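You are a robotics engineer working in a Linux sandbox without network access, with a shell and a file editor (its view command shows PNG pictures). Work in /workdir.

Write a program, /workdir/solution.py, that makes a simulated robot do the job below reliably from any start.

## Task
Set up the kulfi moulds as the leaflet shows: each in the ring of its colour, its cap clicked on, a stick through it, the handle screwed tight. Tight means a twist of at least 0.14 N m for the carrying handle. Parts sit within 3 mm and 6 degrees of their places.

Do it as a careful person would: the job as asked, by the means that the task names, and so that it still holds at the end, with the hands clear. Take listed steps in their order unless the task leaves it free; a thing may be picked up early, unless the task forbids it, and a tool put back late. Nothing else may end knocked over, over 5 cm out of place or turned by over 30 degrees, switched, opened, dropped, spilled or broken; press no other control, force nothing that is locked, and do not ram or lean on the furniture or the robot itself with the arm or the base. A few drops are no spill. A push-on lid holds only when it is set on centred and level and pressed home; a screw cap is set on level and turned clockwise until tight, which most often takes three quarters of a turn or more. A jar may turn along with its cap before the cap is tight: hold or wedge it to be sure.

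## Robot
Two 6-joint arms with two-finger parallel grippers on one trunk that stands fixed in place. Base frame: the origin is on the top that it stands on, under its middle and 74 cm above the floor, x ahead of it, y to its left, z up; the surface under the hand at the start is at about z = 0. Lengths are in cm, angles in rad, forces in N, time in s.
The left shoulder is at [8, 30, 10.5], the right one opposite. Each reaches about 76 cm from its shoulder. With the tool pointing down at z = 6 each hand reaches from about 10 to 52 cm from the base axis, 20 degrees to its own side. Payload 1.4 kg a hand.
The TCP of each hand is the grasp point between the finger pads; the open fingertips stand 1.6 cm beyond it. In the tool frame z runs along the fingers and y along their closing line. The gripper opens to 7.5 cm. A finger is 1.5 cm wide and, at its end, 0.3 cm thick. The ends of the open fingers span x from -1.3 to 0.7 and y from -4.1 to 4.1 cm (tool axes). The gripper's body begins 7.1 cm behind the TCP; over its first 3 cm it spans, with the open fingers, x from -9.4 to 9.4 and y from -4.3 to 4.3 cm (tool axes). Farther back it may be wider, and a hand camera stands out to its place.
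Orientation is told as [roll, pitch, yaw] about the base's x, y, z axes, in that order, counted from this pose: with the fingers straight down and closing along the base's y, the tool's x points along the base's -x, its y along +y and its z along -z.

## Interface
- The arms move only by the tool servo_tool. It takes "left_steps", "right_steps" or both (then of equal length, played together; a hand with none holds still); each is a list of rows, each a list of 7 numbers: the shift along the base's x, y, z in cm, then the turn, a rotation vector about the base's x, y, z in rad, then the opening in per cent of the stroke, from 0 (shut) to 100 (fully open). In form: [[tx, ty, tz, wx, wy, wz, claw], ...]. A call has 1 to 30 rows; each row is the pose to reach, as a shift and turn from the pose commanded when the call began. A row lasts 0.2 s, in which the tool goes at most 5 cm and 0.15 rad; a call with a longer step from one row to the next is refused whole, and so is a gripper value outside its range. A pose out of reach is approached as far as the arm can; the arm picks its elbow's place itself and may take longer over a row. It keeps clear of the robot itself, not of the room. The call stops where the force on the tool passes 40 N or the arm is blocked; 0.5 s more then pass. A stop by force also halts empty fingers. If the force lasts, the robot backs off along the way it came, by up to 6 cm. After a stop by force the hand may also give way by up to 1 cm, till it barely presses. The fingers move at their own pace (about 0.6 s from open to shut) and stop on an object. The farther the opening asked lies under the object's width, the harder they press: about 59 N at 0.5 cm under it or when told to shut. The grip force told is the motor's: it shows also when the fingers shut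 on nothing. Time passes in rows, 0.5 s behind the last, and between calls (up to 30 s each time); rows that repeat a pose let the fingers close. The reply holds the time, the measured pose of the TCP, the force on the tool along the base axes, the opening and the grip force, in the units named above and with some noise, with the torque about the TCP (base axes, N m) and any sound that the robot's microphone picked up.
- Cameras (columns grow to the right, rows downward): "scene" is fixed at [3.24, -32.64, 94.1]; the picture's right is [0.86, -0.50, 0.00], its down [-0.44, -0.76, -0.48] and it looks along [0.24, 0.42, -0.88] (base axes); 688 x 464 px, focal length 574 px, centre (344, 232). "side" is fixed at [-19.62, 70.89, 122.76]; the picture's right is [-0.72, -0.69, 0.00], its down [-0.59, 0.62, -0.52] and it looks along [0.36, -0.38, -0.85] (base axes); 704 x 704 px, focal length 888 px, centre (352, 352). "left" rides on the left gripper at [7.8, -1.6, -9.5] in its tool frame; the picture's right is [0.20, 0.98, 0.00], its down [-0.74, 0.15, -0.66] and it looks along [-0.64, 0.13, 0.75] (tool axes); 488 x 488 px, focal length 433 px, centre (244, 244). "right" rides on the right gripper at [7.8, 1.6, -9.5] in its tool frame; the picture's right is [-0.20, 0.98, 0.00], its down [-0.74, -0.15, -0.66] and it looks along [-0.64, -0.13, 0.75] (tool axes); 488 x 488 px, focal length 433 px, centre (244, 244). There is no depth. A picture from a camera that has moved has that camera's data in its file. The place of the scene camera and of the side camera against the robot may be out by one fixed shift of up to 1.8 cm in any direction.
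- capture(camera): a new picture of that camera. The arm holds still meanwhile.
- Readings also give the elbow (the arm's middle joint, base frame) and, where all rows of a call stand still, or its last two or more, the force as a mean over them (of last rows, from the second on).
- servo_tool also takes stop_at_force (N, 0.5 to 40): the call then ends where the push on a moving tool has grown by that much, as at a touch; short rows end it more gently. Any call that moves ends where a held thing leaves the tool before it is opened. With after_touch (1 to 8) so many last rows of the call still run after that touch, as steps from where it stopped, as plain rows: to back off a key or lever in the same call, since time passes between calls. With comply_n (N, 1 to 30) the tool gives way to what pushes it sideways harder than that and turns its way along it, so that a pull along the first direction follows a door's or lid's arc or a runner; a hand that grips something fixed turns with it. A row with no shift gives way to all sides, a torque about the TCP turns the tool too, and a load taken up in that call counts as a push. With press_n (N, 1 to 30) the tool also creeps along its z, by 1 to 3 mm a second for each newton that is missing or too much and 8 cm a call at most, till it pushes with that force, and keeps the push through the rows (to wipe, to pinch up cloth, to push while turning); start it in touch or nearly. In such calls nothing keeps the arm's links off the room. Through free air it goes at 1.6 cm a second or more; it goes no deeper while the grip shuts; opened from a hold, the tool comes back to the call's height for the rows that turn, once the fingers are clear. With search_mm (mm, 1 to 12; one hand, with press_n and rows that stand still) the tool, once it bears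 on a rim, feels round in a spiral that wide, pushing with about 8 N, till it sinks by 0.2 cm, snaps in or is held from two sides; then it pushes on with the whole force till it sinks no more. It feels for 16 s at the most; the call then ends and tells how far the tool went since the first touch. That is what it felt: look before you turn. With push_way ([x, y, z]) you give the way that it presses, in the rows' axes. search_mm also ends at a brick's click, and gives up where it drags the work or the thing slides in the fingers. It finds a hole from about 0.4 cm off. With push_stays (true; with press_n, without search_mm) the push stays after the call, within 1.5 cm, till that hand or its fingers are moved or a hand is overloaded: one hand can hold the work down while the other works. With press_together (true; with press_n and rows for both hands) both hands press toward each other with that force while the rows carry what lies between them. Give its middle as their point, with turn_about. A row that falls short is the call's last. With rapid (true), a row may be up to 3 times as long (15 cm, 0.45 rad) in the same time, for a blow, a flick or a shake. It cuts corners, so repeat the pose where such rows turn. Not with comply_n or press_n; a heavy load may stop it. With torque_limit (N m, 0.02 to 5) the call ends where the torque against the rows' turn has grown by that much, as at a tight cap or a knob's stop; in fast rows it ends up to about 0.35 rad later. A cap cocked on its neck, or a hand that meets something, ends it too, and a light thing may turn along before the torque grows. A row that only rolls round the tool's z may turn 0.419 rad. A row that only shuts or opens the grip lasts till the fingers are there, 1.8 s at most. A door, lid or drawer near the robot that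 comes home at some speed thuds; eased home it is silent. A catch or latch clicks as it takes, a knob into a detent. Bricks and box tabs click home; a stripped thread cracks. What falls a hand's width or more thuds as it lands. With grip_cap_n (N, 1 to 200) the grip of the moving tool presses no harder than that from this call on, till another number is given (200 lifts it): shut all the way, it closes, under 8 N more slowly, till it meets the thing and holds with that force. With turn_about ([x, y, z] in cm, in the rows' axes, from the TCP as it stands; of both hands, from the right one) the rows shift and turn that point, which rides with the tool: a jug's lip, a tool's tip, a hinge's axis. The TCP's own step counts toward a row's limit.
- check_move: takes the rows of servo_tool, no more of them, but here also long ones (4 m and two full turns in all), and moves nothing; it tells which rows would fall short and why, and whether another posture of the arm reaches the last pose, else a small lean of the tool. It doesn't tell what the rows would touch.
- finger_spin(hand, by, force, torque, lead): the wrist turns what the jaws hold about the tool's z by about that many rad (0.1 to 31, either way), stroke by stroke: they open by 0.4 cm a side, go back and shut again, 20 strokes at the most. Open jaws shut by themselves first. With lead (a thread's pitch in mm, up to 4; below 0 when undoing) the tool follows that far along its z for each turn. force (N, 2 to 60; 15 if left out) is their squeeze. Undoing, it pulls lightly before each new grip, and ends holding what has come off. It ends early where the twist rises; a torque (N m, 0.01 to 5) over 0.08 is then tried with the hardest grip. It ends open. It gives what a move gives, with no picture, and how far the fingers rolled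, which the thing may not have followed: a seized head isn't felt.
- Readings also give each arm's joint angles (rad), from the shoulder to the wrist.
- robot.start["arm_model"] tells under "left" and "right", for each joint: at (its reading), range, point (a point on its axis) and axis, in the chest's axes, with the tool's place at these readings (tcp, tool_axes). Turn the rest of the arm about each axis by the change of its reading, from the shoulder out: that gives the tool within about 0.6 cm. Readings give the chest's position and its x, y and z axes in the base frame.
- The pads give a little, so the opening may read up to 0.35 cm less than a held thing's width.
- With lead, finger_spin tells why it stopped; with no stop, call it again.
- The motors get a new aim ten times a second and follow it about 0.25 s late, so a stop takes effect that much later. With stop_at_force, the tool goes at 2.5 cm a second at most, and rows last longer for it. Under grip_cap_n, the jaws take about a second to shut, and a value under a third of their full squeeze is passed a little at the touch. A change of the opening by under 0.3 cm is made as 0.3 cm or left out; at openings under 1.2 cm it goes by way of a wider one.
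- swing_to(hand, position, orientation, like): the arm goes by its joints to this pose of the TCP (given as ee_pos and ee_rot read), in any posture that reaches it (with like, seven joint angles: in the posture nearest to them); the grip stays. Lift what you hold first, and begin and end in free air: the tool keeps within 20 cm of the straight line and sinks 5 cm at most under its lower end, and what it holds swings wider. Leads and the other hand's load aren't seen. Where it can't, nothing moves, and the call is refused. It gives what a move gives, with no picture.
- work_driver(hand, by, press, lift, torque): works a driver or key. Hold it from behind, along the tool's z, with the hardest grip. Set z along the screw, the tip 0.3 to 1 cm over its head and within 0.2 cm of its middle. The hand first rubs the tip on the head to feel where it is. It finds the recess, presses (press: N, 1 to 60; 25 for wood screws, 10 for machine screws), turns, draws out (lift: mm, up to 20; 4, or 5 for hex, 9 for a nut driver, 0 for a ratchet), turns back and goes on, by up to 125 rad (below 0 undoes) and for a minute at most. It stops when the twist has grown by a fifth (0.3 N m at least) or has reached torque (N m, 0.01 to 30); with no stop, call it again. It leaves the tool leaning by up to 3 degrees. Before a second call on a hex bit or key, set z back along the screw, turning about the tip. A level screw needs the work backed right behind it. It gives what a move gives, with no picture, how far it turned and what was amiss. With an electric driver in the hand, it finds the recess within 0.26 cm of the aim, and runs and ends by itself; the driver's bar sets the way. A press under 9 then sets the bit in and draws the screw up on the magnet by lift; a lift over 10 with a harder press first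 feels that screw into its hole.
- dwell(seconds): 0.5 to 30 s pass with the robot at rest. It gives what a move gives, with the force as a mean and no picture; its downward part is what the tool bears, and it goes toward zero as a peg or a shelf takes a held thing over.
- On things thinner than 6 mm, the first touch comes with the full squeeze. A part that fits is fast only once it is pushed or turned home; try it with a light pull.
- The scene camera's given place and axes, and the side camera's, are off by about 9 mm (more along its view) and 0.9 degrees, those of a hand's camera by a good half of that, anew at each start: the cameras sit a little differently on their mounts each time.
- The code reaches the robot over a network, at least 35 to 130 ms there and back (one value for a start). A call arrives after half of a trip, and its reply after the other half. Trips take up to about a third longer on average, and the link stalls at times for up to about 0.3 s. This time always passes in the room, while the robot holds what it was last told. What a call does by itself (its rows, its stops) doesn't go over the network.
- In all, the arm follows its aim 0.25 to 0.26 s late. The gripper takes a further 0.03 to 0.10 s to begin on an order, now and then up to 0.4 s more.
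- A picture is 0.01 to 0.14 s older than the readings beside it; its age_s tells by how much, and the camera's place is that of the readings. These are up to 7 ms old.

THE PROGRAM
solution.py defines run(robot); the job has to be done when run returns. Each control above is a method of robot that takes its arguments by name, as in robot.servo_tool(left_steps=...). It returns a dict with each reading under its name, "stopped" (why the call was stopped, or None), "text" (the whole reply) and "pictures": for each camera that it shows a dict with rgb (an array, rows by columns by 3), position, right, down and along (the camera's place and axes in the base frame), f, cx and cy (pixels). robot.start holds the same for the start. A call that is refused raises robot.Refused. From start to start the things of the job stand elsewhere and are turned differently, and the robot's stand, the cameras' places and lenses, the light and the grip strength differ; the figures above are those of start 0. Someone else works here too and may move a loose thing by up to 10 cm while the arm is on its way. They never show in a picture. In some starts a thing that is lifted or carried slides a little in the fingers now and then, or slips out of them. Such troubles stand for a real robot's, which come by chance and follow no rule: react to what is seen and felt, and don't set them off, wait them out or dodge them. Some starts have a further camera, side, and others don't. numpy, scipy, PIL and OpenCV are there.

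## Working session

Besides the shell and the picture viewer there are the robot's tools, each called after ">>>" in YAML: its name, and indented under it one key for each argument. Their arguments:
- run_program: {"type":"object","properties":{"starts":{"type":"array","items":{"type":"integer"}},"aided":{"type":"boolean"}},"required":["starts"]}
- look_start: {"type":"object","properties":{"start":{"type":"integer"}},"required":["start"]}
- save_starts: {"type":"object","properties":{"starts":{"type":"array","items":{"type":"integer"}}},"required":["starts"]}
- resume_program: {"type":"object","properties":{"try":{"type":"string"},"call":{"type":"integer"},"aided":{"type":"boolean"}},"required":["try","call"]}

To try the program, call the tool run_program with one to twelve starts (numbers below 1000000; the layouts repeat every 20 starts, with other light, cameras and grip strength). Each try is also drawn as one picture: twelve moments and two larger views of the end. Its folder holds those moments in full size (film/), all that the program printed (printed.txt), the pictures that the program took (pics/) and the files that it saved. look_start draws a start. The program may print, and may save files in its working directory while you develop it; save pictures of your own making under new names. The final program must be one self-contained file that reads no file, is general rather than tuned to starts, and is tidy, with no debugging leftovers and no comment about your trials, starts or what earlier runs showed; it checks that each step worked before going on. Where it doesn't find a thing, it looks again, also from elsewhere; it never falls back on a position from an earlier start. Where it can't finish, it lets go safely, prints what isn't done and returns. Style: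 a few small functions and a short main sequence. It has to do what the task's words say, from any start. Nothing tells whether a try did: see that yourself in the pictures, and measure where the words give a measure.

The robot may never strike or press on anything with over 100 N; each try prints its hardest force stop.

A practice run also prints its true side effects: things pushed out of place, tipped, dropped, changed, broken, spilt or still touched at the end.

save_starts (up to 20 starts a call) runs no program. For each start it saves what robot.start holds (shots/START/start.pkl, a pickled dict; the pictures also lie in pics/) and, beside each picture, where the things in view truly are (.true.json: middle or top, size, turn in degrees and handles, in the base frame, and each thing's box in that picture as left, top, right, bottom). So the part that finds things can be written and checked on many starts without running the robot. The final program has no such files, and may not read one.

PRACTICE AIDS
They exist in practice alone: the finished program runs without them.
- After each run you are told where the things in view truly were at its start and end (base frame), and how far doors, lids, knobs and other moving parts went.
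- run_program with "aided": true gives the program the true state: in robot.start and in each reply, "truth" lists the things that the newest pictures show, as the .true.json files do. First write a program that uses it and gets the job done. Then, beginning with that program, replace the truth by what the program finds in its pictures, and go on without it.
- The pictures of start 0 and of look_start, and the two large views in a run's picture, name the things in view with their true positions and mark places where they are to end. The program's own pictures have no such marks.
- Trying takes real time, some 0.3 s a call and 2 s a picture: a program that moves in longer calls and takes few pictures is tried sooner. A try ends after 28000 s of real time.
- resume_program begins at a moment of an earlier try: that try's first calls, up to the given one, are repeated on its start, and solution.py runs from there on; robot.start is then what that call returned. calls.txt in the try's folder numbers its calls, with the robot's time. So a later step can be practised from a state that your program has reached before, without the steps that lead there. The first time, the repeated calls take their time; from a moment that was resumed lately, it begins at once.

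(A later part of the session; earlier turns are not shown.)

```bash
cd /workdir && cat src/40_vision.py src/45_eyes.py src/50_things.py
```

```text
# ---------------------------------------------------------------- pictures

def camera_pose(picture):
    pose = shift(picture["position"])
    pose[:3, :3] = Rotation.from_matrix(np.array([picture["right"], picture["down"], picture["along"]]).T).as_matrix()
    return pose


def sample(image, uv):
    """The image at pixel places; 0 outside it."""
    flat = uv.reshape(-1, 2).astype(np.float32)
    rows = np.pad(flat, ((0, 256 - len(flat) % 256), (0, 0))).reshape(-1, 256, 2)
    values = cv2.remap(image, rows, None, cv2.INTER_LINEAR).reshape((-1,) + image.shape[2:])
    return values[:len(flat)].reshape(uv.shape[:-1] + image.shape[2:])


COLOURS = ["pink", "blue", "orange", "white", "yellow", "green"]     # the rings' order, counter-clockwise
SHADES = {  # lines in the plane of log(red / green) and log(blue / green), counted from the grey of the fingers
    "pink": [(0.12, 0.22), (0.5, 0.3), (0.8, 0.42), (0.55, 0.1)], "blue": [(-0.22, 0.38), (-0.9, 0.85)],
    "orange": [(0.36, -0.18), (0.55, -0.65), (0.75, -1.4), (1.1, -0.5)], "white": [(-0.06, 0.14), (0, 0), (0.07, -0.08)],
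    "yellow": [(0, -0.55), (0.2, -0.9), (0.25, -2.2)], "green": [(-0.42, -0.28), (-1, -0.85), (-0.45, -0.7)],
    "wood": [(0.09, -0.17), (0.2, -0.32), (0.32, -0.45)], "table": [(-0.2, 0.04), (-0.145, 0), (-0.1, -0.12)], "red": [(0.72, -0.03), (1.1, -0.03)]}


def shade_table():
    cells = grid(np.arange(-125, 125), np.arange(-125, 125)) * 0.02
    gaps = np.array([np.min([np.linalg.norm(cells - p, axis=1) for a, b in zip(line, line[1:]) for p in np.linspace(a, b, 12)], 0) for line in SHADES.values()])
    odds = np.exp((gaps.min(0) - gaps) / 0.025)
    return dict(zip(SHADES, (odds / odds.sum(0)).astype(np.float32).reshape(-1, 250, 250)))


SHADE_TABLE = shade_table()


def chroma(rgb):
    logs = np.log(rgb + np.float32(10))
    return logs[..., ::2] - logs[..., 1:2]


class View:
    """A picture, the pose of its camera, and the part of it that nothing known hides."""

    def __init__(self, picture, pose, grey=0):
        self.picture, self.rgb, self.pose, self.f = picture, np.asarray(picture["rgb"]), pose, picture["f"]
        self.centre = np.array([picture["cx"], picture["cy"]]) - 0.5
        self.image = cv2.GaussianBlur(5 * (self.rgb + np.float32(4))**0.7, (0, 0), 0.85)
        self.grey, self.tints = grey, {}
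        self.free = np.pad(np.ones(np.array(self.rgb.shape[:2]) - 4, np.float32), 2)

    def pixels(self, points):
        local = (points - pos(self.pose)) @ self.pose[:3, :3]
        return self.centre + self.f * local[..., :2] / np.maximum(local[..., 2:], 0.3)

    def tint(self, name):
        """How well each pixel matches one of the SHADES; white takes in all greys."""
        if not self.tints:
            smooth = cv2.blur(self.rgb.astype(np.float32), (3, 3))
            cells = tuple(np.moveaxis(np.clip((chroma(smooth) - self.grey) / 0.02 + 125.5, 0, 249).astype(int), -1, 0))
            self.tints.update({shade: table[cells] for shade, table in SHADE_TABLE.items()})
            glare = self.tints["table"] * (smooth[..., 0] > 240) * (smooth[..., 2] < 235)
            self.tints["table"], self.tints["wood"] = self.tints["table"] - glare, self.tints["wood"] + glare
        if name == "upright" and name not in self.tints:
            self.tints[name] = self.upright_lines()
        return self.tints[name]

    def upright_lines(self):
        """How strongly each pixel lies on a thin upright line."""
        rays = np.dstack([(np.dstack(np.indices(self.free.shape)[::-1]) - self.centre) / self.f, np.ones_like(self.free)])
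        along = unit(self.pose[2, :2] - rays[..., :2] * self.pose[2, 2]).astype(np.float32)[..., None]
        down, right = np.gradient(self.image, axis=(0, 1))
        lines = np.linalg.norm(right * along[:, :, 1] - down * along[:, :, 0], axis=2) - np.linalg.norm(right * along[:, :, 0] + down * along[:, :, 1], axis=2)
        return np.tanh(cv2.GaussianBlur(lines, (0, 0), 2.5).clip(0) / 5)

    def tinted(self, *names):
        """This view with nothing in it but the match to some shades."""
        view = copy.copy(self)
        view.image = 60 * cv2.GaussianBlur(sum(self.tint(name) for name in names), (0, 0), 1.5)[..., None]
        return view

    def without(self, solids, margin=3):
        """This view with convex solids, each given by points, blanked out."""
        view = copy.copy(self)
        view.free = self.free.copy()
        for points in solids:
            points = points[(points - pos(self.pose)) @ self.pose[:3, 2] > 1]
            if len(points) > 2:
                hull = cv2.convexHull(self.pixels(points).round().astype(np.int32))
                cv2.fillConvexPoly(view.free, hull, 0)
                cv2.polylines(view.free, [hull], True, 0, 2 * margin + 1)
        return view

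    def edges(self, points, tangents, reach, slip=0):
        """For points of an outline: how far off the best edge lies (px), its strength, whether it is in sight, and the way searched."""
        uv = self.pixels(points)
        along = unit(self.pixels(points + 0.01 * tangents) - uv)
        across = along[:, ::-1] * [1, -1]
        steps = np.arange(-reach - 1.5, reach + 1.6, 0.5)
        lines = (uv + slip)[:, None] + across[:, None] * steps[:, None]
        profile = sum(sample(self.image, lines + k * along[:, None]) for k in (-1.5, 0, 1.5)) / 3
        clear = sample(self.free, lines) > 0.9
        slope = np.linalg.norm(profile[:, 4:] - profile[:, :-4], axis=2)
        before, here, after, steps = slope[:, :-2], slope[:, 1:-1], slope[:, 2:], steps[3:-3]
        strength = (here >= before) * (here > after) * (clear[:, 6:] & clear[:, :-6]) * here**2 / (here**2 + 36)
        best = np.arange(len(uv)), (strength * here**0.25 * np.exp(-0.7 * (steps / reach)**2)).argmax(1)
        fine = 0.25 * (before - after)[best] / np.minimum((before + after - 2 * here)[best], -1e-3)
        seen = clear[:, clear.shape[1] // 2]
        return steps[best[1]] + np.clip(fine, -0.5, 0.5), strength[best] * seen, seen, across


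def circle(radius, height, n=0):
    """Points and tangents of a circle about the z axis."""
    angles = np.linspace(0, 2 * np.pi, n or 14 + int(10 * radius), endpoint=False)
    c, s = np.cos(angles), np.sin(angles)
    return np.stack([np.c_[radius * c, radius * s, height + 0 * c], np.c_[-s, c, 0 * c]])


def segment(a, b, n=0):
    """Points and tangents of a straight edge."""
    a, b = np.asarray(a, float), np.asarray(b, float)
    n = n or 2 + int(np.linalg.norm(b - a) / 0.4)
    return np.stack([a + np.linspace(0, 1, n + 2)[1:-1, None] * (b - a), np.tile(unit(b - a), (n, 1))])


class Turned:
    """A thing made of cones (radius, height, radius, height) along its z axis, and the circles on it that show as edges.

    A circle is (radius, height), or with two more numbers the arc that faces the eye by at least and at most so much.
    """

    def __init__(self, cones, circles):
        self.cones = np.reshape(cones, (-1, 4))
        lines = [circle(r, h) for r, h, *_ in circles]
        self.circles = np.concatenate(lines, 1)
        self.facing = np.vstack([np.tile(c[2:] or (-1, 1), (line.shape[1], 1)) for c, line in zip(circles, lines)])
        self.length = max(c[1] for c in circles)
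        low = self.cones[:, 1].min(initial=self.length)
        self.core, self.size = np.outer(low + np.array([0.2, 0.55, 0.9]) * (self.length - low), UP), 0.55 * self.length + 1.5
        self.sight = np.linspace(0.05, 1, 20)**2 * (self.length + 3) + 0.1
        self.flesh = np.vstack([self.core] + [circle(0.6 * (a + share * (b - a)), low + share * (high - low), 6)[0]
                                              for a, low, b, high in self.cones for share in np.linspace(0, 1, 4 + int(high - low))[1:-1]])

    def solids(self, pose):
        cuts = [np.linspace(cone[:2], cone[2:], 2 + int(abs(cone[2] - cone[0]) > 0.7)) for cone in self.cones]
        return [Solid(pose @ shift((low + high) / 2 * UP), (0, 0, (high - low) / 2), max(a, b)) for cut in cuts for (a, low), (b, high) in zip(cut, cut[1:])]

    @property
    def silhouette(self):
        shape = copy.copy(self)
        shape.sight = np.r_[self.sight, -self.sight]
        return shape

    def inside(self, points, margin=0.0):
        x, y, z = np.moveaxis(points, -1, 0)
        within = [(abs(z - (low + high) / 2) < (high - low) / 2 + margin) & (np.hypot(x, y) < np.interp(z, [low, high], [a, b]) + margin)
                  for a, low, b, high in self.cones]
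        return np.any(within + [z > np.inf], 0)

    def outline(self, eye):
        facing = (unit(self.circles[0] * [1, 1, 0]) * unit(eye - self.circles[0] * UP)).sum(1)
        lines = [self.circles[:, (facing >= self.facing[:, 0]) & (facing <= self.facing[:, 1])]]
        for a, low, b, high in self.cones:
            cosine = (a + (b - a) * (eye[2] - low) / (high - low)) / np.hypot(*eye[:2])
            if abs(cosine) < 1 and high - low > 0.5:
                for angle in np.arctan2(eye[1], eye[0]) + np.array([-1, 1]) * np.arccos(cosine):
                    lines.append(segment([a, 0, low], [b, 0, high]) @ turn(2, -angle)[:3, :3])
        lines = np.concatenate(lines, 1)
        return lines[:, ~self.inside(lines[0][:, None] + unit(eye - lines[0])[:, None] * self.sight[:, None], -0.015).any(1)]


class Group:
    """Shapes at fixed places, which hide one another."""

    def __init__(self, shapes, places):
        self.members = list(zip(shapes, np.array(places, float)))
        self.core, self.size = shapes[0].core, np.linalg.norm(places, axis=1).max() + 1

    def inside(self, points, margin=0.0):
        return np.any([shape.inside(points - place, margin) for shape, place in self.members], 0)

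    def outline(self, eye):
        lines = np.concatenate([shape.outline(eye - place) + [[place], [0 * place]] for shape, place in self.members], 1)
        return lines[:, ~self.inside(lines[0][:, None] + unit(eye - lines[0])[:, None] * np.linspace(0.3, 3.3, 16)[:, None]**2, -0.03).any(1)]


class Edged:
    """A thing with a fixed outline."""

    def __init__(self, lines):
        self.lines = np.concatenate(lines, 1)

    def outline(self, eye):
        return self.lines


class Slab(Edged):
    """A flat rectangle at some height."""

    def __init__(self, half, top):
        corners = np.array([[1, 1, 1], [-1, 1, 1], [-1, -1, 1], [1, -1, 1], [1, 1, 1]]) * [*half, top]
        super().__init__([segment(a, b, 30) for a, b in zip(corners, corners[1:])])
        self.half, self.core, self.size = np.array(half), top * UP[None], np.hypot(*half)

    def inside(self, points, margin=0.0):
        return (abs(points[..., :2]) < self.half + margin).all(-1)


class Fit:
    """The pose of a shape that best matches the edges in some views.

    slack: how far it may lie from the guess, along and about the base's axes. slip: how far a view may be off (px).
    support: the share of its outline in sight that has an edge. seen: how many points of the outline are in sight.
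    """

    def __init__(self, shape, guess, views, slack, reaches=(8, 6, 4, 3, 2, 2), slip=0.01, start=None):
        prior = np.r_[slack, np.full(2 * len(views), slip)]**-2.0
        x = self.x = np.zeros(len(prior)) if start is None else start.copy()
        for reach in reaches:
            self.pose = nudged(guess, x)
            slopes, offsets, strengths, seen = map(np.concatenate, zip(*[self.measure(shape, views, k, reach, x) for k in range(len(views))]))
            step, scale = np.zeros(len(x)), reach
            for _ in range(5):
                weights = strengths / (1 + ((offsets - slopes @ step) / scale)**2)**2 / (0.25 * reach)**2
                information = slopes.T @ (slopes * weights[:, None]) + np.diag(prior)
                step = np.linalg.solve(information, slopes.T @ (weights * offsets) - prior * x)
                scale = max(0.75 * scale, 0.45 * reach)
            x += step
        self.pose = nudged(guess, x)
        self.spread = np.linalg.inv(information)[:6, :6]
        self.seen = seen.sum()
        self.support = (strengths * np.exp(-0.5 * (offsets - slopes @ step)**2)).sum() / max(self.seen, 1)

    def measure(self, shape, views, k, reach, x):
        view = views[k]
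        points, tangents = shape.outline(pos(inv(self.pose) @ view.pose)) @ self.pose[:3, :3].T
        offsets, strengths, seen, across = view.edges(points + pos(self.pose), tangents, reach, x[6 + 2 * k:8 + 2 * k])
        moved = view.pixels(points + pos(self.pose) + 1e-3 * np.eye(4, 3)[:, None])
        pull = ((moved[:3] - moved[3]) * across).sum(-1).T / 1e-3
        slopes = np.zeros((len(points), len(x)))
        slopes[:, :3], slopes[:, 3:6], slopes[:, 6 + 2 * k:8 + 2 * k] = pull, np.cross(points, pull), across
        return slopes, offsets, strengths, seen


# ---------------------------------------------------------------- hand cameras

# One finger, in the tool frame; y counts outward from its pad.
FINGER_CORNERS = np.array([[-5.19, 0.23, -3.74], [-0.69, -0.025, 1.36], [0.5, 0.035, 1.625], [0.65, 0.27, 1.55], [0.65, 0.76, -1.21], [0.67, 2.41, -5.2]])
FINGER_SECTIONS = np.array([[[x, y, z] for x, z in ends for y in (0, thick)] for ends, thick in [
    ([(0.66, 1.62), (-0.7, 1.62)], 0.27), ([(0.66, -1.2), (-2.95, -1.2)], 0.77), ([(0.7, -6), (-7, -6)], 2.9)]])
HOME = np.array([0, 0.44, 1.33, 1.38, 0, 0])    # the posture at which the readings of the tool's place are right


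def hand_solids(width):
    fingers = [(FINGER_SECTIONS[i:i + 2].reshape(-1, 3) + [0, width / 2, 0]) * [1, side, 1] for i in (0, 1) for side in (1, -1)]
    return fingers + [grid([-5, 0.9], [-4.5, 4.5], [-7])]


def fit_fingers(view, width):
    """Fits the dark outline of the open fingers to a view whose pose is in the tool frame."""
    corners = [((FINGER_CORNERS + [0, width / 2, 0]) * [1, side, 1])[::side] for side in (1, -1)]
    points, tangents = np.concatenate([segment(a, b) for line in corners for a, b in zip(line, line[1:])], 1)
    across = unit(view.pixels(points + 0.01 * tangents) - view.pixels(points))[:, ::-1] * [4, -4]
    light = cv2.GaussianBlur(np.log(view.rgb.max(2) + np.float32(12)), (0, 0), 1.5)
    shifts = grid(np.arange(-1.8, 1.9, 0.15), np.arange(-1.8, 1.9, 0.15), np.arange(-1.8, 1.9, 0.3))
    uv = view.pixels(points + shifts[:, None])
    contrast = np.tanh(2 * (sample(light, uv + across) - sample(light, uv - across))) * ((uv > 5) & (uv < len(light) - 6)).all(-1)
    guess = shift(pos(view.pose) + shifts[abs(contrast.mean(1)).argmax()])
    return Fit(Edged([np.stack([points - pos(view.pose), tangents])]), guess, [view], [0.5] * 3 + [0.5 * DEG] * 3, (6, 4, 3, 2, 2, 2))


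class HandCamera:
    def __init__(self, arm):
        picture = arm.robot.start["pictures"][arm.side]
        self.arm = arm
        self.told = inv(forward(arm.nominal, arm.q)) @ camera_pose(picture)
        self.fingers = fit_fingers(View(picture, self.told), arm.width)
        self.mount = shift(pos(self.told)) @ inv(self.fingers.pose) @ self.told
        fingers = View(picture, self.mount).without(hand_solids(arm.width), 0)
        self.grey = np.median(chroma(fingers.rgb[fingers.free == 0]), 0)

    def view(self, picture, width):
        q = inverse(self.arm.nominal, camera_pose(picture) @ inv(self.told))
        view = View(picture, self.mount, self.grey).without(hand_solids(width))
        view.q, view.pose = q, self.arm.forward(q) @ self.mount
        return view

    def calibrate(self, sightings, stand, slack):
        """Finds the arm's base and joint offsets and the camera's mount from (view, fit) pairs of the stand.

        Returns the stand's pose, which may lie by slack (cm) from the one given, and each sighting's misfit.
        """
        arm, q = self.arm, np.array([view.q for view, _ in sightings] + [HOME])
        cameras, seen = np.array([view.pose for view, _ in sightings]), np.array([fit.pose for _, fit in sightings])
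        weights = inv(np.linalg.cholesky([2 * fit.spread + np.diag([0.05] * 3 + [0.002] * 3)**2 for _, fit in sightings]))
        mount_spread = np.linalg.cholesky(3 * self.fingers.spread)
        scales = np.r_[np.array([0.5, 0.7, 1.2, 2.5, 1.5, 2.3]) * DEG, 1, 1, 1, 0.3 * DEG, 0.4 * DEG, slack, slack, slack / 7]

        def misfit(x):
            offset, base, place = np.split(x[6:] * scales, [6, 11])
            arm.offset, arm.base = offset, nudged(arm.nominal, np.r_[base, 0] - [0, 0, 0, 0, 0.8 * DEG, 0])
            self.mount = shift(pos(self.told)) @ inv(nudged(self.fingers.pose, mount_spread @ x[:6])) @ self.told
            tools, pose = arm.forward(q), nudged(stand, [*place[:2], 0, 0, 0, place[2]])
            errors = weights @ difference(seen, cameras @ inv(tools[:-1] @ self.mount) @ pose)[..., None]
            return np.r_[errors.ravel(), (pos(tools[-1]) - pos(forward(arm.nominal, HOME))) / 0.3, x], pose

        x = np.zeros(6 + len(scales))
        for round_ in range(9):
            errors, _ = misfit(x)
            sizes = np.linalg.norm(errors[:6 * len(seen)].reshape(-1, 6), axis=1)
            trust = np.r_[np.repeat(1 / np.hypot(1, sizes / max(5, 1.5 * np.median(sizes)))**(1 + (round_ > 3)), 6), np.ones(3 + len(x))]
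            slopes = np.array([misfit(x + step)[0] - errors for step in 1e-4 * np.eye(len(x))]).T / 1e-4
            x -= np.linalg.lstsq(trust[:, None] * slopes, trust * errors, rcond=None)[0]
        return misfit(x)[1], sizes


def table_grey(view):
    """The chroma of a neutral grey in a fixed camera, judged by the green table."""
    uv = view.pixels(grid(np.arange(5, 50), np.arange(-30, 60), [0]))
    shades = chroma(sample(view.rgb, uv)[sample(view.free, uv) > 0.9])
    return np.median(shades[shades[:, 0] < np.percentile(shades[:, 0], 30)], 0) + [0.15, 0]


# ---------------------------------------------------------------- shapes

MOULD = Turned([(1.19, 0, 2.19, 7.67), (2.19, 7.67, 2.19, 8.8)], [(1.19, 0), (2.19, 8.8), (2.045, 8.8)])
CAP = Turned([(2.52, 0, 2.52, 1.01), (0.84, 1, 0.84, 1.89)], [(2.52, 0), (2.52, 1.01), (0.84, 1.03), (0.84, 1.89), (0.55, 1.89)])
STICK = Turned([(0.3, 0, 0.3, 13.5)], [(0.3, 0), (0.3, 13.5)])
STICK_IN_HOLDER = Turned([(0.3, 3.5, 0.3, 13.5)], [(0.38, 3.5), (0.3, 13.5)])
HANDLE = Turned([(1.0, 0, 1.0, 1.35), (1.0, 1.35, 0.37, 2.0), (0.37, 2.0, 0.37, 9.7), (0.5, 9.7, 1.5, 10.25), (1.5, 10.25, 1.5, 11.9), (1.5, 11.9, 1.1, 12.2)],
                [(1.0, 0), (1.0, 1.35), (1.5, 10.25), (1.5, 11.9), (1.1, 12.2)])
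RING = Turned([], [(2.74, 5, -1, 0.12), (2.74, 4.9, 0.12, 1), (1.96, 5, 0.4, 1), (1.82, 4.6, -1, 0.1)])
RING_EDGE = Turned([], [(2.74, 5)])
PLATE = Turned([], [(10, 4.85, -1, 0.2)])
RING_PLACES = pos(turn(2, np.arange(6) * 60 * DEG) @ shift([7, 0, 0]))
HOLDER_PLACES = grid([-2, 2], [-5, 0, 5], [0.9])
HELD_STICKS = Group([Turned([(0.3, 4, 0.3, 13.5)], [(0.3, 13.5)])] * 6, HOLDER_PLACES)
BOARD = Slab((14.5, 11), 0.9)
LEAFLET, LEAFLET_LEAN = Slab((9.5, 21), 0.2), 28 * DEG


def headings(step, most=180):
    return turn(2, np.arange(-most, most + (most < 180), step) * DEG)


def leaning(tilt, height, step=360):
    """Poses of a thing that leans by tilt toward each heading, with its foot at that height."""
    return list(shift(height * UP) @ headings(step) @ turn(1, tilt * DEG))


# ---------------------------------------------------------------- finding things

class Overhead:
    """What some views show of a part of the table, as maps at chosen heights."""

    CELL = 0.5

    def __init__(self, views, low, high):
        axes = [np.arange(a, b, self.CELL) for a, b in zip(low[:2], high[:2])]
        self.views, self.places = views, grid(*axes, [0]).reshape(len(axes[0]), -1, 3)
        self.layers, self.maps = {}, {}

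    def map(self, shade, z):
        """The weighted votes for a shade, and the weights."""
        if z not in self.layers:
            points = self.places + z * UP
            self.layers[z] = [(view, uv, sample(view.free, uv) * (view.f / 13 / np.linalg.norm(points - pos(view.pose), axis=-1)).clip(0, 1.3)**2)
                              for view in self.views for uv in [view.pixels(points).astype(np.float32)]]
        if (shade, z) not in self.maps:
            self.maps[shade, z] = sum(np.dstack([sample(view.tint(shade), uv) * weight, weight]) for view, uv, weight in self.layers[z]).astype(np.float32)
        return self.maps[shade, z]

    def share(self, shade, cuts):
        """For each place, the share of the shade under masks, given as (height, mask), that are centred on it."""
        votes = sum(cv2.filter2D(self.map(shade, z), -1, mask.astype(np.float32), borderType=cv2.BORDER_CONSTANT) for z, mask in cuts)
        return votes[..., 0] / (votes[..., 1] + 0.08 * sum(mask.sum() for _, mask in cuts) + 1e-6)

    def window(self, radius):
        steps = np.arange(-round(radius / self.CELL), round(radius / self.CELL) + 1) * self.CELL
        return grid(steps, steps, [0]).reshape(len(steps), -1, 3)

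    def likely(self, shape, shade, rests, count=1, allowed=1):
        """The poses at which the shade best fills the shape and not its surroundings."""
        rests = np.array([shift(-apply(rest, shape.core).mean(0) * [1, 1, 0]) @ rest for rest in rests])
        scores, window = [], self.window(shape.size + 1.6)
        for rest in rests:
            heights = np.round(2 * apply(rest, shape.core)[:, 2]) / 2
            cuts = [(z, apply(inv(rest), window + z * UP)) for z in (heights if np.ptp(heights) > 2 else heights[len(heights) // 2:][:1])]
            inner = self.share(shade, [(z, shape.inside(points, 0.1)) for z, points in cuts])
            scores.append(inner - 0.8 * self.share(shade, [(z, shape.inside(points, 1.6) & ~shape.inside(points, 0.5)) for z, points in cuts]))
        scores, poses, alike = np.array(scores) * allowed, [], rests[:, :3, 2] @ rests[:, :3, 2].T > 0.85
        while len(poses) < count and scores.max() > 0.15:
            k, i, j = np.unravel_index(scores.argmax(), scores.shape)
            poses.append(shift(self.places[i, j]) @ rests[k])
            near = np.linalg.norm(self.places - self.places[i, j], axis=-1) < max(3, shape.size - 5)
            scores[:, near] *= 0.75 * ~alike[k, :, None]
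        return poses

    def stand(self, tops):
        """The stand's likeliest pose and its score, from the (height, inner radius, outer radius) at which each ring's colour shows."""
        radii, turns, scores = np.linalg.norm(self.window(5), axis=-1), headings(3), 0
        for shade, place, (z, inner, outer) in zip(COLOURS, RING_PLACES, tops):
            if shade != "white":
                match = self.share(shade, [(z, (radii >= inner) & (radii < outer))]) - self.share(shade, [(z, abs(radii - outer - 1.3) < 0.6)])
                steps = np.round(apply(turns, place[None])[:, 0, :2] / self.CELL).astype(int) + 14
                scores += np.array([np.pad(match.clip(0), 14)[i:, j:][:match.shape[0], :match.shape[1]] for i, j in steps])
        k, i, j = np.unravel_index(scores.argmax(), scores.shape)
        return shift(self.places[i, j]) @ turns[k], scores.max()


def filling(view, shape, shade, pose):
    """How much of the shape is in sight, and how much of that has the shade."""
    uv = view.pixels(apply(pose, shape.flesh))
    free = sample(view.free, uv)
    return free.mean(), (sample(view.tint(shade), uv) * free).sum() / (free.sum() + 0.5)


def refine(shape, shade, guess, views, slack, slip=1.5):
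    """Fits a thing of one shade in the views that show it best. Its merit says how well it fits."""
    scales = [view.f / np.linalg.norm(pos(guess) - pos(view.pose)) for view in views]
    worth = [np.prod(filling(view, shape, shade, guess)) * scale for view, scale in zip(views, scales)]
    best = [k for k in np.argsort(worth)[::-1][:4] if worth[k] >= 0.3 * max(worth)]
    views, slip = [views[k] for k in best], slip if len(best) > 1 else 0.01
    reaches = np.round(max(scales[best[0]] / 13, 1) * np.array([12, 8, 5, 4]))
    rough = Fit(shape.silhouette, guess, [view.tinted(shade) for view in views], np.multiply(slack, [1, 1, 0.15, 0.2, 0.2, 1]), reaches, slip)
    fit = Fit(shape, guess, views, slack, (5, 4, 3, 2, 2), slip, rough.x)
    fit.merit = fit.support * np.mean([filling(view, shape, shade, fit.pose)[1] for view in views]) * fit.seen / (fit.seen + 20)
    return fit


def look_closely(shape, shade, guess, views, slack):
    """Fits a thing that lies within a centimetre of a guess in near views."""
    steps = grid(*[[-0.4, 0, 0.4] if room > 0.4 else [0] for room in slack[:3]])
    starts = [np.r_[step, np.zeros(3 + 2 * len(views))] for step in steps[abs(steps).sum(1) < 0.9]]
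    fits = [Fit(shape, guess, views, slack, (8, 6, 4, 3, 2, 2), start=start) for start in starts] + [refine(shape, shade, guess, views, slack, 0.01)]
    for fit in fits:
        fit.filled = filling(views[0], shape, shade, fit.pose)[1]
    return max(fits, key=lambda fit: fit.support * (1 + fit.filled) * fit.seen / (fit.seen + 20) * np.exp(-0.02 * np.sum((fit.x[:6] / slack)**2)))
```

```bash
cd /workdir && cat src/60_scene.py src/70_plan.py
```

```text
# ---------------------------------------------------------------- the parts and the scene

def grip_poses(heights, tilts, depth=0.0, skews=(0,)):
    """Tool poses in a part's frame: the point of its axis at each height lies by depth beyond the TCP."""
    return np.array([shift(height * UP) @ hand_pose(0, tilt * DEG) @ shift([0.2, 0, -depth]) @ turn(2, skew * DEG)
                     for height, tilt, skew in grid(heights, tilts, skews)])


def either_way(*tilts):
    return np.r_[tilts, np.negative(tilts)]


def axis_balls(*balls):
    return np.array([[0, 0, height, radius] for height, radius in balls], float)


class Part:
    """A loose part. Its pose has its foot for origin and its axis for z.

    shape, top: all of it, and what shows once it is home. rests: how it may lie about. balls: the room it takes in the hand.
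    Heights of its foot: entry, where it meets its seat; seat, where the hand lets go; rest, where it ends.
    It is lined up by gap over its entry, to within play; a thin part takes both hands' cameras for that.
    """

    lift, opening, thin = 5.5, FULL_OPENING, False

    def __init__(self, shade, ring=None):
        self.shade, self.ring = shade, ring
        self.pose, self.done = None, False

    def __str__(self):
        return type(self).__name__.lower() if self.ring is None else f"{COLOURS[self.ring]} {type(self).__name__.lower()}"

    @property
    def lying(self):
        return self.pose[2, 2] < 0.6

    @property
    def middle(self):
        return pos(self.pose @ shift(self.shape.length / 2 * UP))

    @property
    def grips(self):
        return self.lying_grips if self.lying else self.standing_grips

    @property
    def shown(self):
        return self.top if self.done else self.shape

    def approach(self, tools):
        """From where the open hand comes in to these poses."""
        return 5 * unit(UP - tools[..., :3, 1] * tools[..., 2:3, 1])


class Mould(Part):
    shape, top = MOULD, Turned([(1.8, 4.7, 2.19, 7.67), (2.19, 7.67, 2.19, 8.8)], [(2.19, 8.8), (2.045, 8.8)])
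    rests = leaning(0, 0.45) + leaning(83, 1.6, 18) + leaning(28, 0.8, 45)
    balls = axis_balls((1, 1.4), (3, 1.6), (5, 1.9), (7.3, 2.4))
    standing_grips = grip_poses([7.5], [5, 15, 25, 35, 45, -15, -30])
    lying_grips = grip_poses([7.2], either_way(48, 55, 62, 70, 83, 96, 110, 124), 0.2)
    widths, force, best_tilt = (3.7, 4.7), 15, 22
    entry, seat, rest, gap, play = 5.0, 0.7, 0.7, 0.8, 0.3


class Cap(Part):
    shape = top = CAP
    rests = leaning(0, 0.45)
    balls = np.c_[circle(1.6, 0.6, 6)[0], np.full(6, 1.0)]
    standing_grips = lying_grips = grip_poses([0.62], [0, 10, 20, 30, 40, -12], 1.15)
    widths, force, best_tilt = (4.6, 5.3), 30, 12
    entry, seat, rest, gap, play = 9.5, 8.7, 8.7, 1.6, 0.15


class Stick(Part):
    shape, top = STICK, Turned([(0.3, 9.7, 0.3, 13.5)], [(0.3, 13.5)])
    rests = leaning(90, 0.7, 6)
    balls = axis_balls(*[(height, 0.4) for height in np.arange(0.3, 13.5, 1.6)])
    standing_grips = np.concatenate([grip_poses([height], [tilt], 0.6) for height, tilt in [(6.9, 22), (6.4, 30), (5.7, 38), (5.3, 46), (5.2, 54)]])
    lying_grips = grip_poses([4.5], either_way(48, 55, 62, 76, 90), 1.3)
    widths, force, best_tilt, opening, lift, thin = (0.25, 0.9), 40, 25, 3.0, 4.5, True
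    entry, seat, rest, gap, play = 10.6, 7.6, 1.1, 0.7, 0.12

    @property
    def shown(self):
        return super().shown if self.done or self.lying else STICK_IN_HOLDER

    def approach(self, tools):
        return super().approach(tools) if self.lying else -4.5 * tools[..., :3, 2]


class Handle(Part):
    shape = top = HANDLE
    rests = leaning(87.5, 1.4, 8)
    balls = axis_balls((0.8, 1.2), (3, 0.5), (5, 0.5), (7, 0.5), (9, 0.6), (11, 1.8))
    standing_grips = grip_poses([11.1], [8, 15, 22, 30], -0.3)
    lying_grips = np.concatenate([grip_poses([5.8, 7.2], either_way(50, 56, 62, 68), 0.95),
                                  grip_poses([3.6, 6.5], either_way(76, 90, 104, 118), 0.95, (-18, 0, 18))])
    force, best_tilt, opening, thin = 40, 15, 5.0, True
    entry, seat, rest, gap, play = 6.6, 5.6, 5.3, 0.8, 0.12

    @property
    def widths(self):
        return (0.4, 1.1) if self.lying else (2.6, 3.3)


TABLE = Solid(shift([30, 0, -10.5]), (200, 200, 10))     # floors count half a centimetre low, so that fingertips may reach them


class Scene:
    """Where everything is, as far as it is known."""

    def __init__(self):
        self.moulds, self.caps = ([kind(shade, ring) for ring, shade in enumerate(COLOURS)] for kind in (Mould, Cap))
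        self.sticks, self.handle = [Stick("wood") for _ in COLOURS], Handle("white")
        self.parts = self.moulds + self.caps + self.sticks + [self.handle]
        self.stand, self.boards, self.fixtures, self.clutter, self.spots = None, [], [], [], None

    def floor(self, points):
        return 0.9 * np.any([board.gap(points * [1, 1, 0]) < 0 for board in self.boards] + [points[..., 0] > np.inf], 0)

    def things(self, *but):
        """The solids that stand on the table."""
        stand = [] if self.stand is None else [Solid(self.stand @ shift(2.5 * UP), (0, 0, 2.5), 10), Solid(self.stand @ shift(5.8 * UP), (0, 0, 0.8), 1)]
        return self.fixtures + stand + [solid for part in self.parts if part.pose is not None and part not in but for solid in part.shape.solids(part.pose)]

    def solids(self, *but):
        return [TABLE] + POLE + self.boards + self.clutter + self.things(*but)

    def stack(self, part):
        """The part, and the parts under it in its ring."""
        column = [] if part.ring is None or not (part.done or part.thin) else [self.moulds[part.ring], self.caps[part.ring]]
        return [part] + column[:self.parts.index(part) // len(COLOURS)]

    def move_stand(self, pose):
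        for part in self.parts:
            if part.done:
                part.pose = level(pose) @ inv(self.stand) @ part.pose
        self.stand = level(pose)

    def home(self, ring, height):
        return shift(pos(self.stand @ shift(height * UP + (0 if ring is None else RING_PLACES[ring]))))

    @property
    def tops(self):
        """The height and radii at which each ring's colour shows from above."""
        return [(10, 0.8, 2.5) if cap.done else (9, 0, 2.3) if mould.done else (5, 1.8, 2.8) for mould, cap in zip(self.moulds, self.caps)]

    def fit_stand(self, view, guess, slack=(1.5, 1.5, 2.5, 0.07, 0.07, 0.1)):
        """The stand, with the parts that it has got, in one view, from a guess that is right to about half a centimetre."""
        seated = [part for part in self.moulds + self.caps + self.sticks if part.done]
        places = [*RING_PLACES, (0, 0, 0)] + [RING_PLACES[part.ring] + part.rest * UP for part in seated]
        scale = view.f / np.linalg.norm(pos(guess) - pos(view.pose))
        rough = Fit(Group([RING_EDGE] * 6 + [PLATE] + [part.top.silhouette for part in seated], places), guess,
                    [view.tinted("pink", "blue", "orange", "yellow", "green")], slack, np.round(scale * np.array([0.7, 0.6, 0.45]) + 1))
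        shape = Group([RING] * 6 + [PLATE] + [part.top for part in seated], places)
        return max((Fit(shape, guess, [view], slack, (5, 4, 3, 3, 2, 2, 2), start=start) for start in (rough.x, None)), key=lambda fit: fit.support)

    def unhidden(self, views, point, *but):
        """The views without the things that stand in front of a point."""
        solids = [solid for solid in self.things(*but) if solid.corners[:, 2].max() > point[2] - 1.5]
        for view in views:
            eye = pos(view.pose)
            sight = np.linspace(eye, point, 30)
            yield view.without([solid.corners for solid in solids
                                if np.linalg.norm((pos(solid.pose) - eye)[:2]) < np.linalg.norm((point - eye)[:2]) + 1 and solid.gap(sight).min() < 7])

    def resting(self, shape, guess):
        """The poses near a guess in which a shape rests on the table or the boards."""
        if guess[2, 2] > 0.99:
            foot = pos(guess) * [1, 1, 0]
            rim = circle(shape.cones[0, 0] + 0.3, 0, 12)[0]
            floors = self.floor(foot + rim)
            slope = unit(floors @ rim)
            poses = [shift(foot + z * UP) for z in np.unique(floors)]
            return poses + [standing(foot + z * UP, unit(UP - rise * slope)) for z, rise in ((0.6, 0.22), (0.9, 0.36)) if np.ptp(floors) and shape is CAP]
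        if guess[2, 2] > 0.6:
            return [guess]
        ends = apply(guess, np.outer([0.05, 0.93], shape.length * UP))
        ends[:, 2] = self.floor(ends) + [shape.cones[0, 0], shape.cones[:, 2].max()]
        return [standing(ends[0] - 0.05 * shape.length * unit(ends[1] - ends[0]), unit(ends[1] - ends[0]))]

    def search(self, part, overhead, count=3):
        """The fit of a part that is best in the overhead's views, or None."""
        points = overhead.places + 1.5 * UP
        allowed = np.min([solid.gap(points) for solid in POLE + self.things(part)], 0) > 0.5
        fits = []
        for guess in overhead.likely(part.shape, part.shade, part.rests, count, allowed):
            views = sorted(overhead.views, key=lambda view: -np.prod(filling(view, part.shape, part.shade, guess)) * view.f / np.linalg.norm(pos(view.pose) - pos(guess)))
            views = list(self.unhidden(views[:6], apply(guess, part.shape.core)[1], part))
            for pose in self.resting(part.shape, guess):
                loose = 0.003 if pose[2, 2] > 0.999 else 0.04
                fits.append(refine(part.shape, part.shade, pose, views, (1.5, 1.5, 0.02, loose, loose, 0.2)))
        return max(fits, key=lambda fit: fit.merit, default=None)

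    def map_fixtures(self, overhead):
        """Finds the boards, the leaflet, the sticks in their holder, and whatever else takes up room."""
        def fitted(shape, shade, guess):
            return Fit(shape, guess, [view.tinted(shade) for view in overhead.views], (1, 1, 0.005, 1e-4, 1e-4, 0.05), (10, 7, 5, 4)).pose

        self.boards = [Solid(fitted(BOARD, "wood", guess), (*BOARD.half, 0.4)) for guess in overhead.likely(BOARD, "wood", headings(4, 12), 2)]
        beyond = overhead.places[..., 0] > pos(self.stand)[0] + 12
        self.fixtures = []
        for guess in overhead.likely(LEAFLET, "white", headings(4, 16), 1, beyond):
            edge = fitted(LEAFLET, "table", guess) @ shift([-LEAFLET.half[0], 0, 0])
            self.fixtures.append(Solid(edge @ turn(1, LEAFLET_LEAN) @ shift([1, 0, 15]), (1, LEAFLET.half[1], 16)))
            self.fixtures.append(Solid(edge @ shift([11, 0, 1]), (10, LEAFLET.half[1], 1)))
        for guess in overhead.likely(HELD_STICKS, "upright", headings(3, 15), 1, self.floor(overhead.places) > 0):
            holder = Fit(HELD_STICKS, guess, overhead.views, (0.5, 0.5, 0.005, 1e-4, 1e-4, 0.05), (4, 3, 3, 2), 1.5).pose
            self.fixtures.append(Solid(holder @ shift(2.2 * UP), (4, 7.5, 2.2)))
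            for stick, place in zip(self.sticks, HOLDER_PLACES):
                stick.pose = shift(pos(holder @ shift(place)))
        self.map_clutter(overhead)

    def map_clutter(self, overhead):
        table, wood = overhead.map("table", 0.5), overhead.map("wood", 0.5)
        seen, known = table[..., 1] > 0.1, np.min([solid.gap(overhead.places + 0.3 * UP) for solid in self.solids()[1:]], 0) < 1.5
        covered = cv2.morphologyEx((seen & ~known & (table[..., 0] < 0.3 * table[..., 1])).astype(np.uint8), cv2.MORPH_OPEN, np.ones((14, 14)))
        count, labels = cv2.connectedComponents(covered)
        self.clutter = []
        for label in range(1, count):
            middle, size, angle = cv2.minAreaRect(overhead.places[labels == label][:, :2].astype(np.float32))
            pose, half = shift([*middle, 0]) @ turn(2, angle * DEG), np.divide(size, 2)
            self.clutter += [Solid(pose, (*half, 2.5)), Solid(pose, (*half + 1, 11), least=0.4)]
        bare = seen & (table[..., 0] + wood[..., 0] > 0.6 * table[..., 1])
        self.spots = overhead.places[::4, ::4][cv2.blur(bare.astype(np.float32), (14, 14))[::4, ::4] > 0.95]

    def free_spots(self, part):
        """Poses for a part to stand in, on level ground, and how much room each has."""
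        floors = self.floor(self.spots[:, None] + circle(3.5, 0, 12)[0])
        spots = (self.spots + floors[:, :1] * UP)[np.ptp(floors, axis=1) == 0]
        return shift(spots), np.min([solid.gap(spots + 1.5 * UP) for solid in POLE + self.clutter + self.things(part)], 0)


# ---------------------------------------------------------------- planning grips

SPINS = headings(10)
HOVER = 2.5     # how high over its seat a part waits to be lined up


def squared(pose):
    """The pose of a round thing, spun so that its y axis is level if it leans."""
    x, y, z = pose[:3, 2]
    return pose if z > 0.995 else shift(pos(pose)) @ turn(2, np.arctan2(y, x)) @ turn(1, np.arccos(z))


def clamped(held):
    """A part's pose in the tool frame once the pads have centred and squared it."""
    point = pos(inv(held)) * UP
    return shift(pos(held @ shift(point)) * [1, 0, 1]) @ turn(1, np.arctan2(held[..., 0, 2], held[..., 2, 2])) @ shift(-point)


def rate(room, tools, offsets, opening):
    """What it costs to work at each tool pose and at its offsets: tight room, joints near their limits, jaws off level."""
    q = room.arm.inverse(shift(offsets) @ tools)
    slant, spare = abs(tools[..., 2, 1]), joint_room(q).min(0)
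    able, costs = (spare > 0.05) & (slant < 0.42), np.full(spare.shape, np.inf)
    if able.any():
        gaps, (_, lean, _, _, yaw, roll) = room.gaps(q[:, able], opening).min(0), q[0, able].T
        costs[able] = (np.where(gaps.min(-1) > 0.15, 0.4 * ((2 - gaps).clip(0)**2).sum(-1), np.inf) + 5 * slant[able]
                       + 30 * (0.25 - spare[able]).clip(0)**2 + 0.6 * yaw**2 + 0.4 * roll**2 + 1.5 * (lean - 0.5).clip(0)**2)
    return costs


def rate_takes(room, part):
    """Tool poses, by grip and spin, to take a part, and their costs."""
    tools = squared(part.pose) @ SPINS @ part.grips[:, None]
    way = part.approach(tools)
    costs = rate(room, tools, np.array([0 * way, way / 2, way, 0 * way + part.lift * UP]), part.opening)
    tilts = np.arccos(-part.grips[:, 2, 2]) / DEG
    return tools, costs + (0.04 * abs(tilts - part.best_tilt) + 6 * abs(part.grips[:, 2, 1]))[:, None]


def rate_puts(room, part, grips, goal, depth):
    """Tool poses, by grip and spin, to put a part at goal from by depth higher up, and their costs."""
    tools = squared(goal) @ SPINS @ grips[:, None]
    return tools, rate(room, tools, np.outer([0, 0.5, 1], (depth + HOVER) * UP)[:, None, None], part.widths[1] + 1.3)


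class Move:
    """The cheapest way for one of some hands to take a part to a goal: its home, or a place on the table."""

    def __init__(self, job, hands, part, goal=None):
        self.part, self.goal, self.cost = part, goal, np.inf
        for hand in hands:
            tools, takes = rate_takes(job.room(hand), part)
            takes += 2 * np.tanh(3 * np.linalg.norm(rotvec(tools @ inv(hand.pose)), axis=-1)) * (len(hands) == 1)
            able = np.flatnonzero(takes.min(1) < np.inf)
            if len(able):
                costs = takes[able].min(1) + rate_puts(job.room(hand, part), part, inv(clamped(inv(part.grips[able]))), *self.ending(job.scene))[1].min(1)
                if costs.min() < self.cost:
                    grip = able[costs.argmin()]
                    self.cost, self.hand, self.tool = costs.min(), hand, tools[grip, takes[grip].argmin()]

    def ending(self, scene):
        """Where the part is let go, and how deep it goes in to get there."""
        part = self.part
        return (scene.home(part.ring, part.seat), part.entry - part.seat) if self.goal is None else (self.goal, 1.0)


def staging_places(job, part, count=10):
    """Free places on the table that suit both the hand nearest to a part and the one nearest to its home."""
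    spots, room = job.scene.free_spots(part)
    costs = 0.5 * (9 - room).clip(0) + np.where(room < 4.5, np.inf, 0)
    for end in (part.middle, pos(job.scene.home(part.ring, 0))):
        base = min((pos(hand.base) for hand in job.hands), key=lambda p: np.linalg.norm(p - end))
        costs += (np.linalg.norm(pos(spots) - base, axis=1) - 33)**2 / 60 + np.linalg.norm(pos(spots) - end, axis=1) / 25
    while count and costs.min() < np.inf:
        spot, count = spots[costs.argmin()], count - 1
        costs[np.linalg.norm(pos(spots) - pos(spot), axis=1) < 5] = np.inf
        yield spot


def placed(part, pose, ring=None):
    part = copy.copy(part)
    part.pose = pose
    part.ring = part.ring if ring is None else ring
    return part


def next_move(job, parts):
    """The easiest move that takes one of the parts home, or else to where it can be taken home from."""
    def homeward(part):
        return Move(job, job.hands if part.shape is not HANDLE or not part.lying else [], part)

    best = min(map(homeward, parts), key=lambda move: move.cost)
    if best.cost < 9:
        return best
    options = [(best.cost - 6, best)]
    for part in parts:
        spots = list(staging_places(job, part))
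        moves = [Move(job, job.hands, part, spot) for spot in spots if part.shape is not STICK]
        options += [(move.cost / 2 + homeward(placed(part, move.goal)).cost, move) for move in moves if move.cost < np.inf]
        if part.lying and min(cost for cost, _ in options) > 15:
            for spot, lying in ((spot, lying) for spot in spots[:3] for lying in leaning(90, 0, 45)):
                move = Move(job, job.hands, part, job.scene.resting(part.shape, spot @ lying @ shift(-part.shape.length / 2 * UP))[0])
                if move.cost < np.inf:
                    turned = placed(part, move.goal)
                    options.append((5 + move.cost / 2 + min(homeward(turned).cost, Move(job, job.hands, turned, spot).cost), move))
    cost, move = min(options, key=lambda option: option[0])
    if cost == np.inf:
        raise Failed(f"no way to take the {parts[0]} home")
    return move
```

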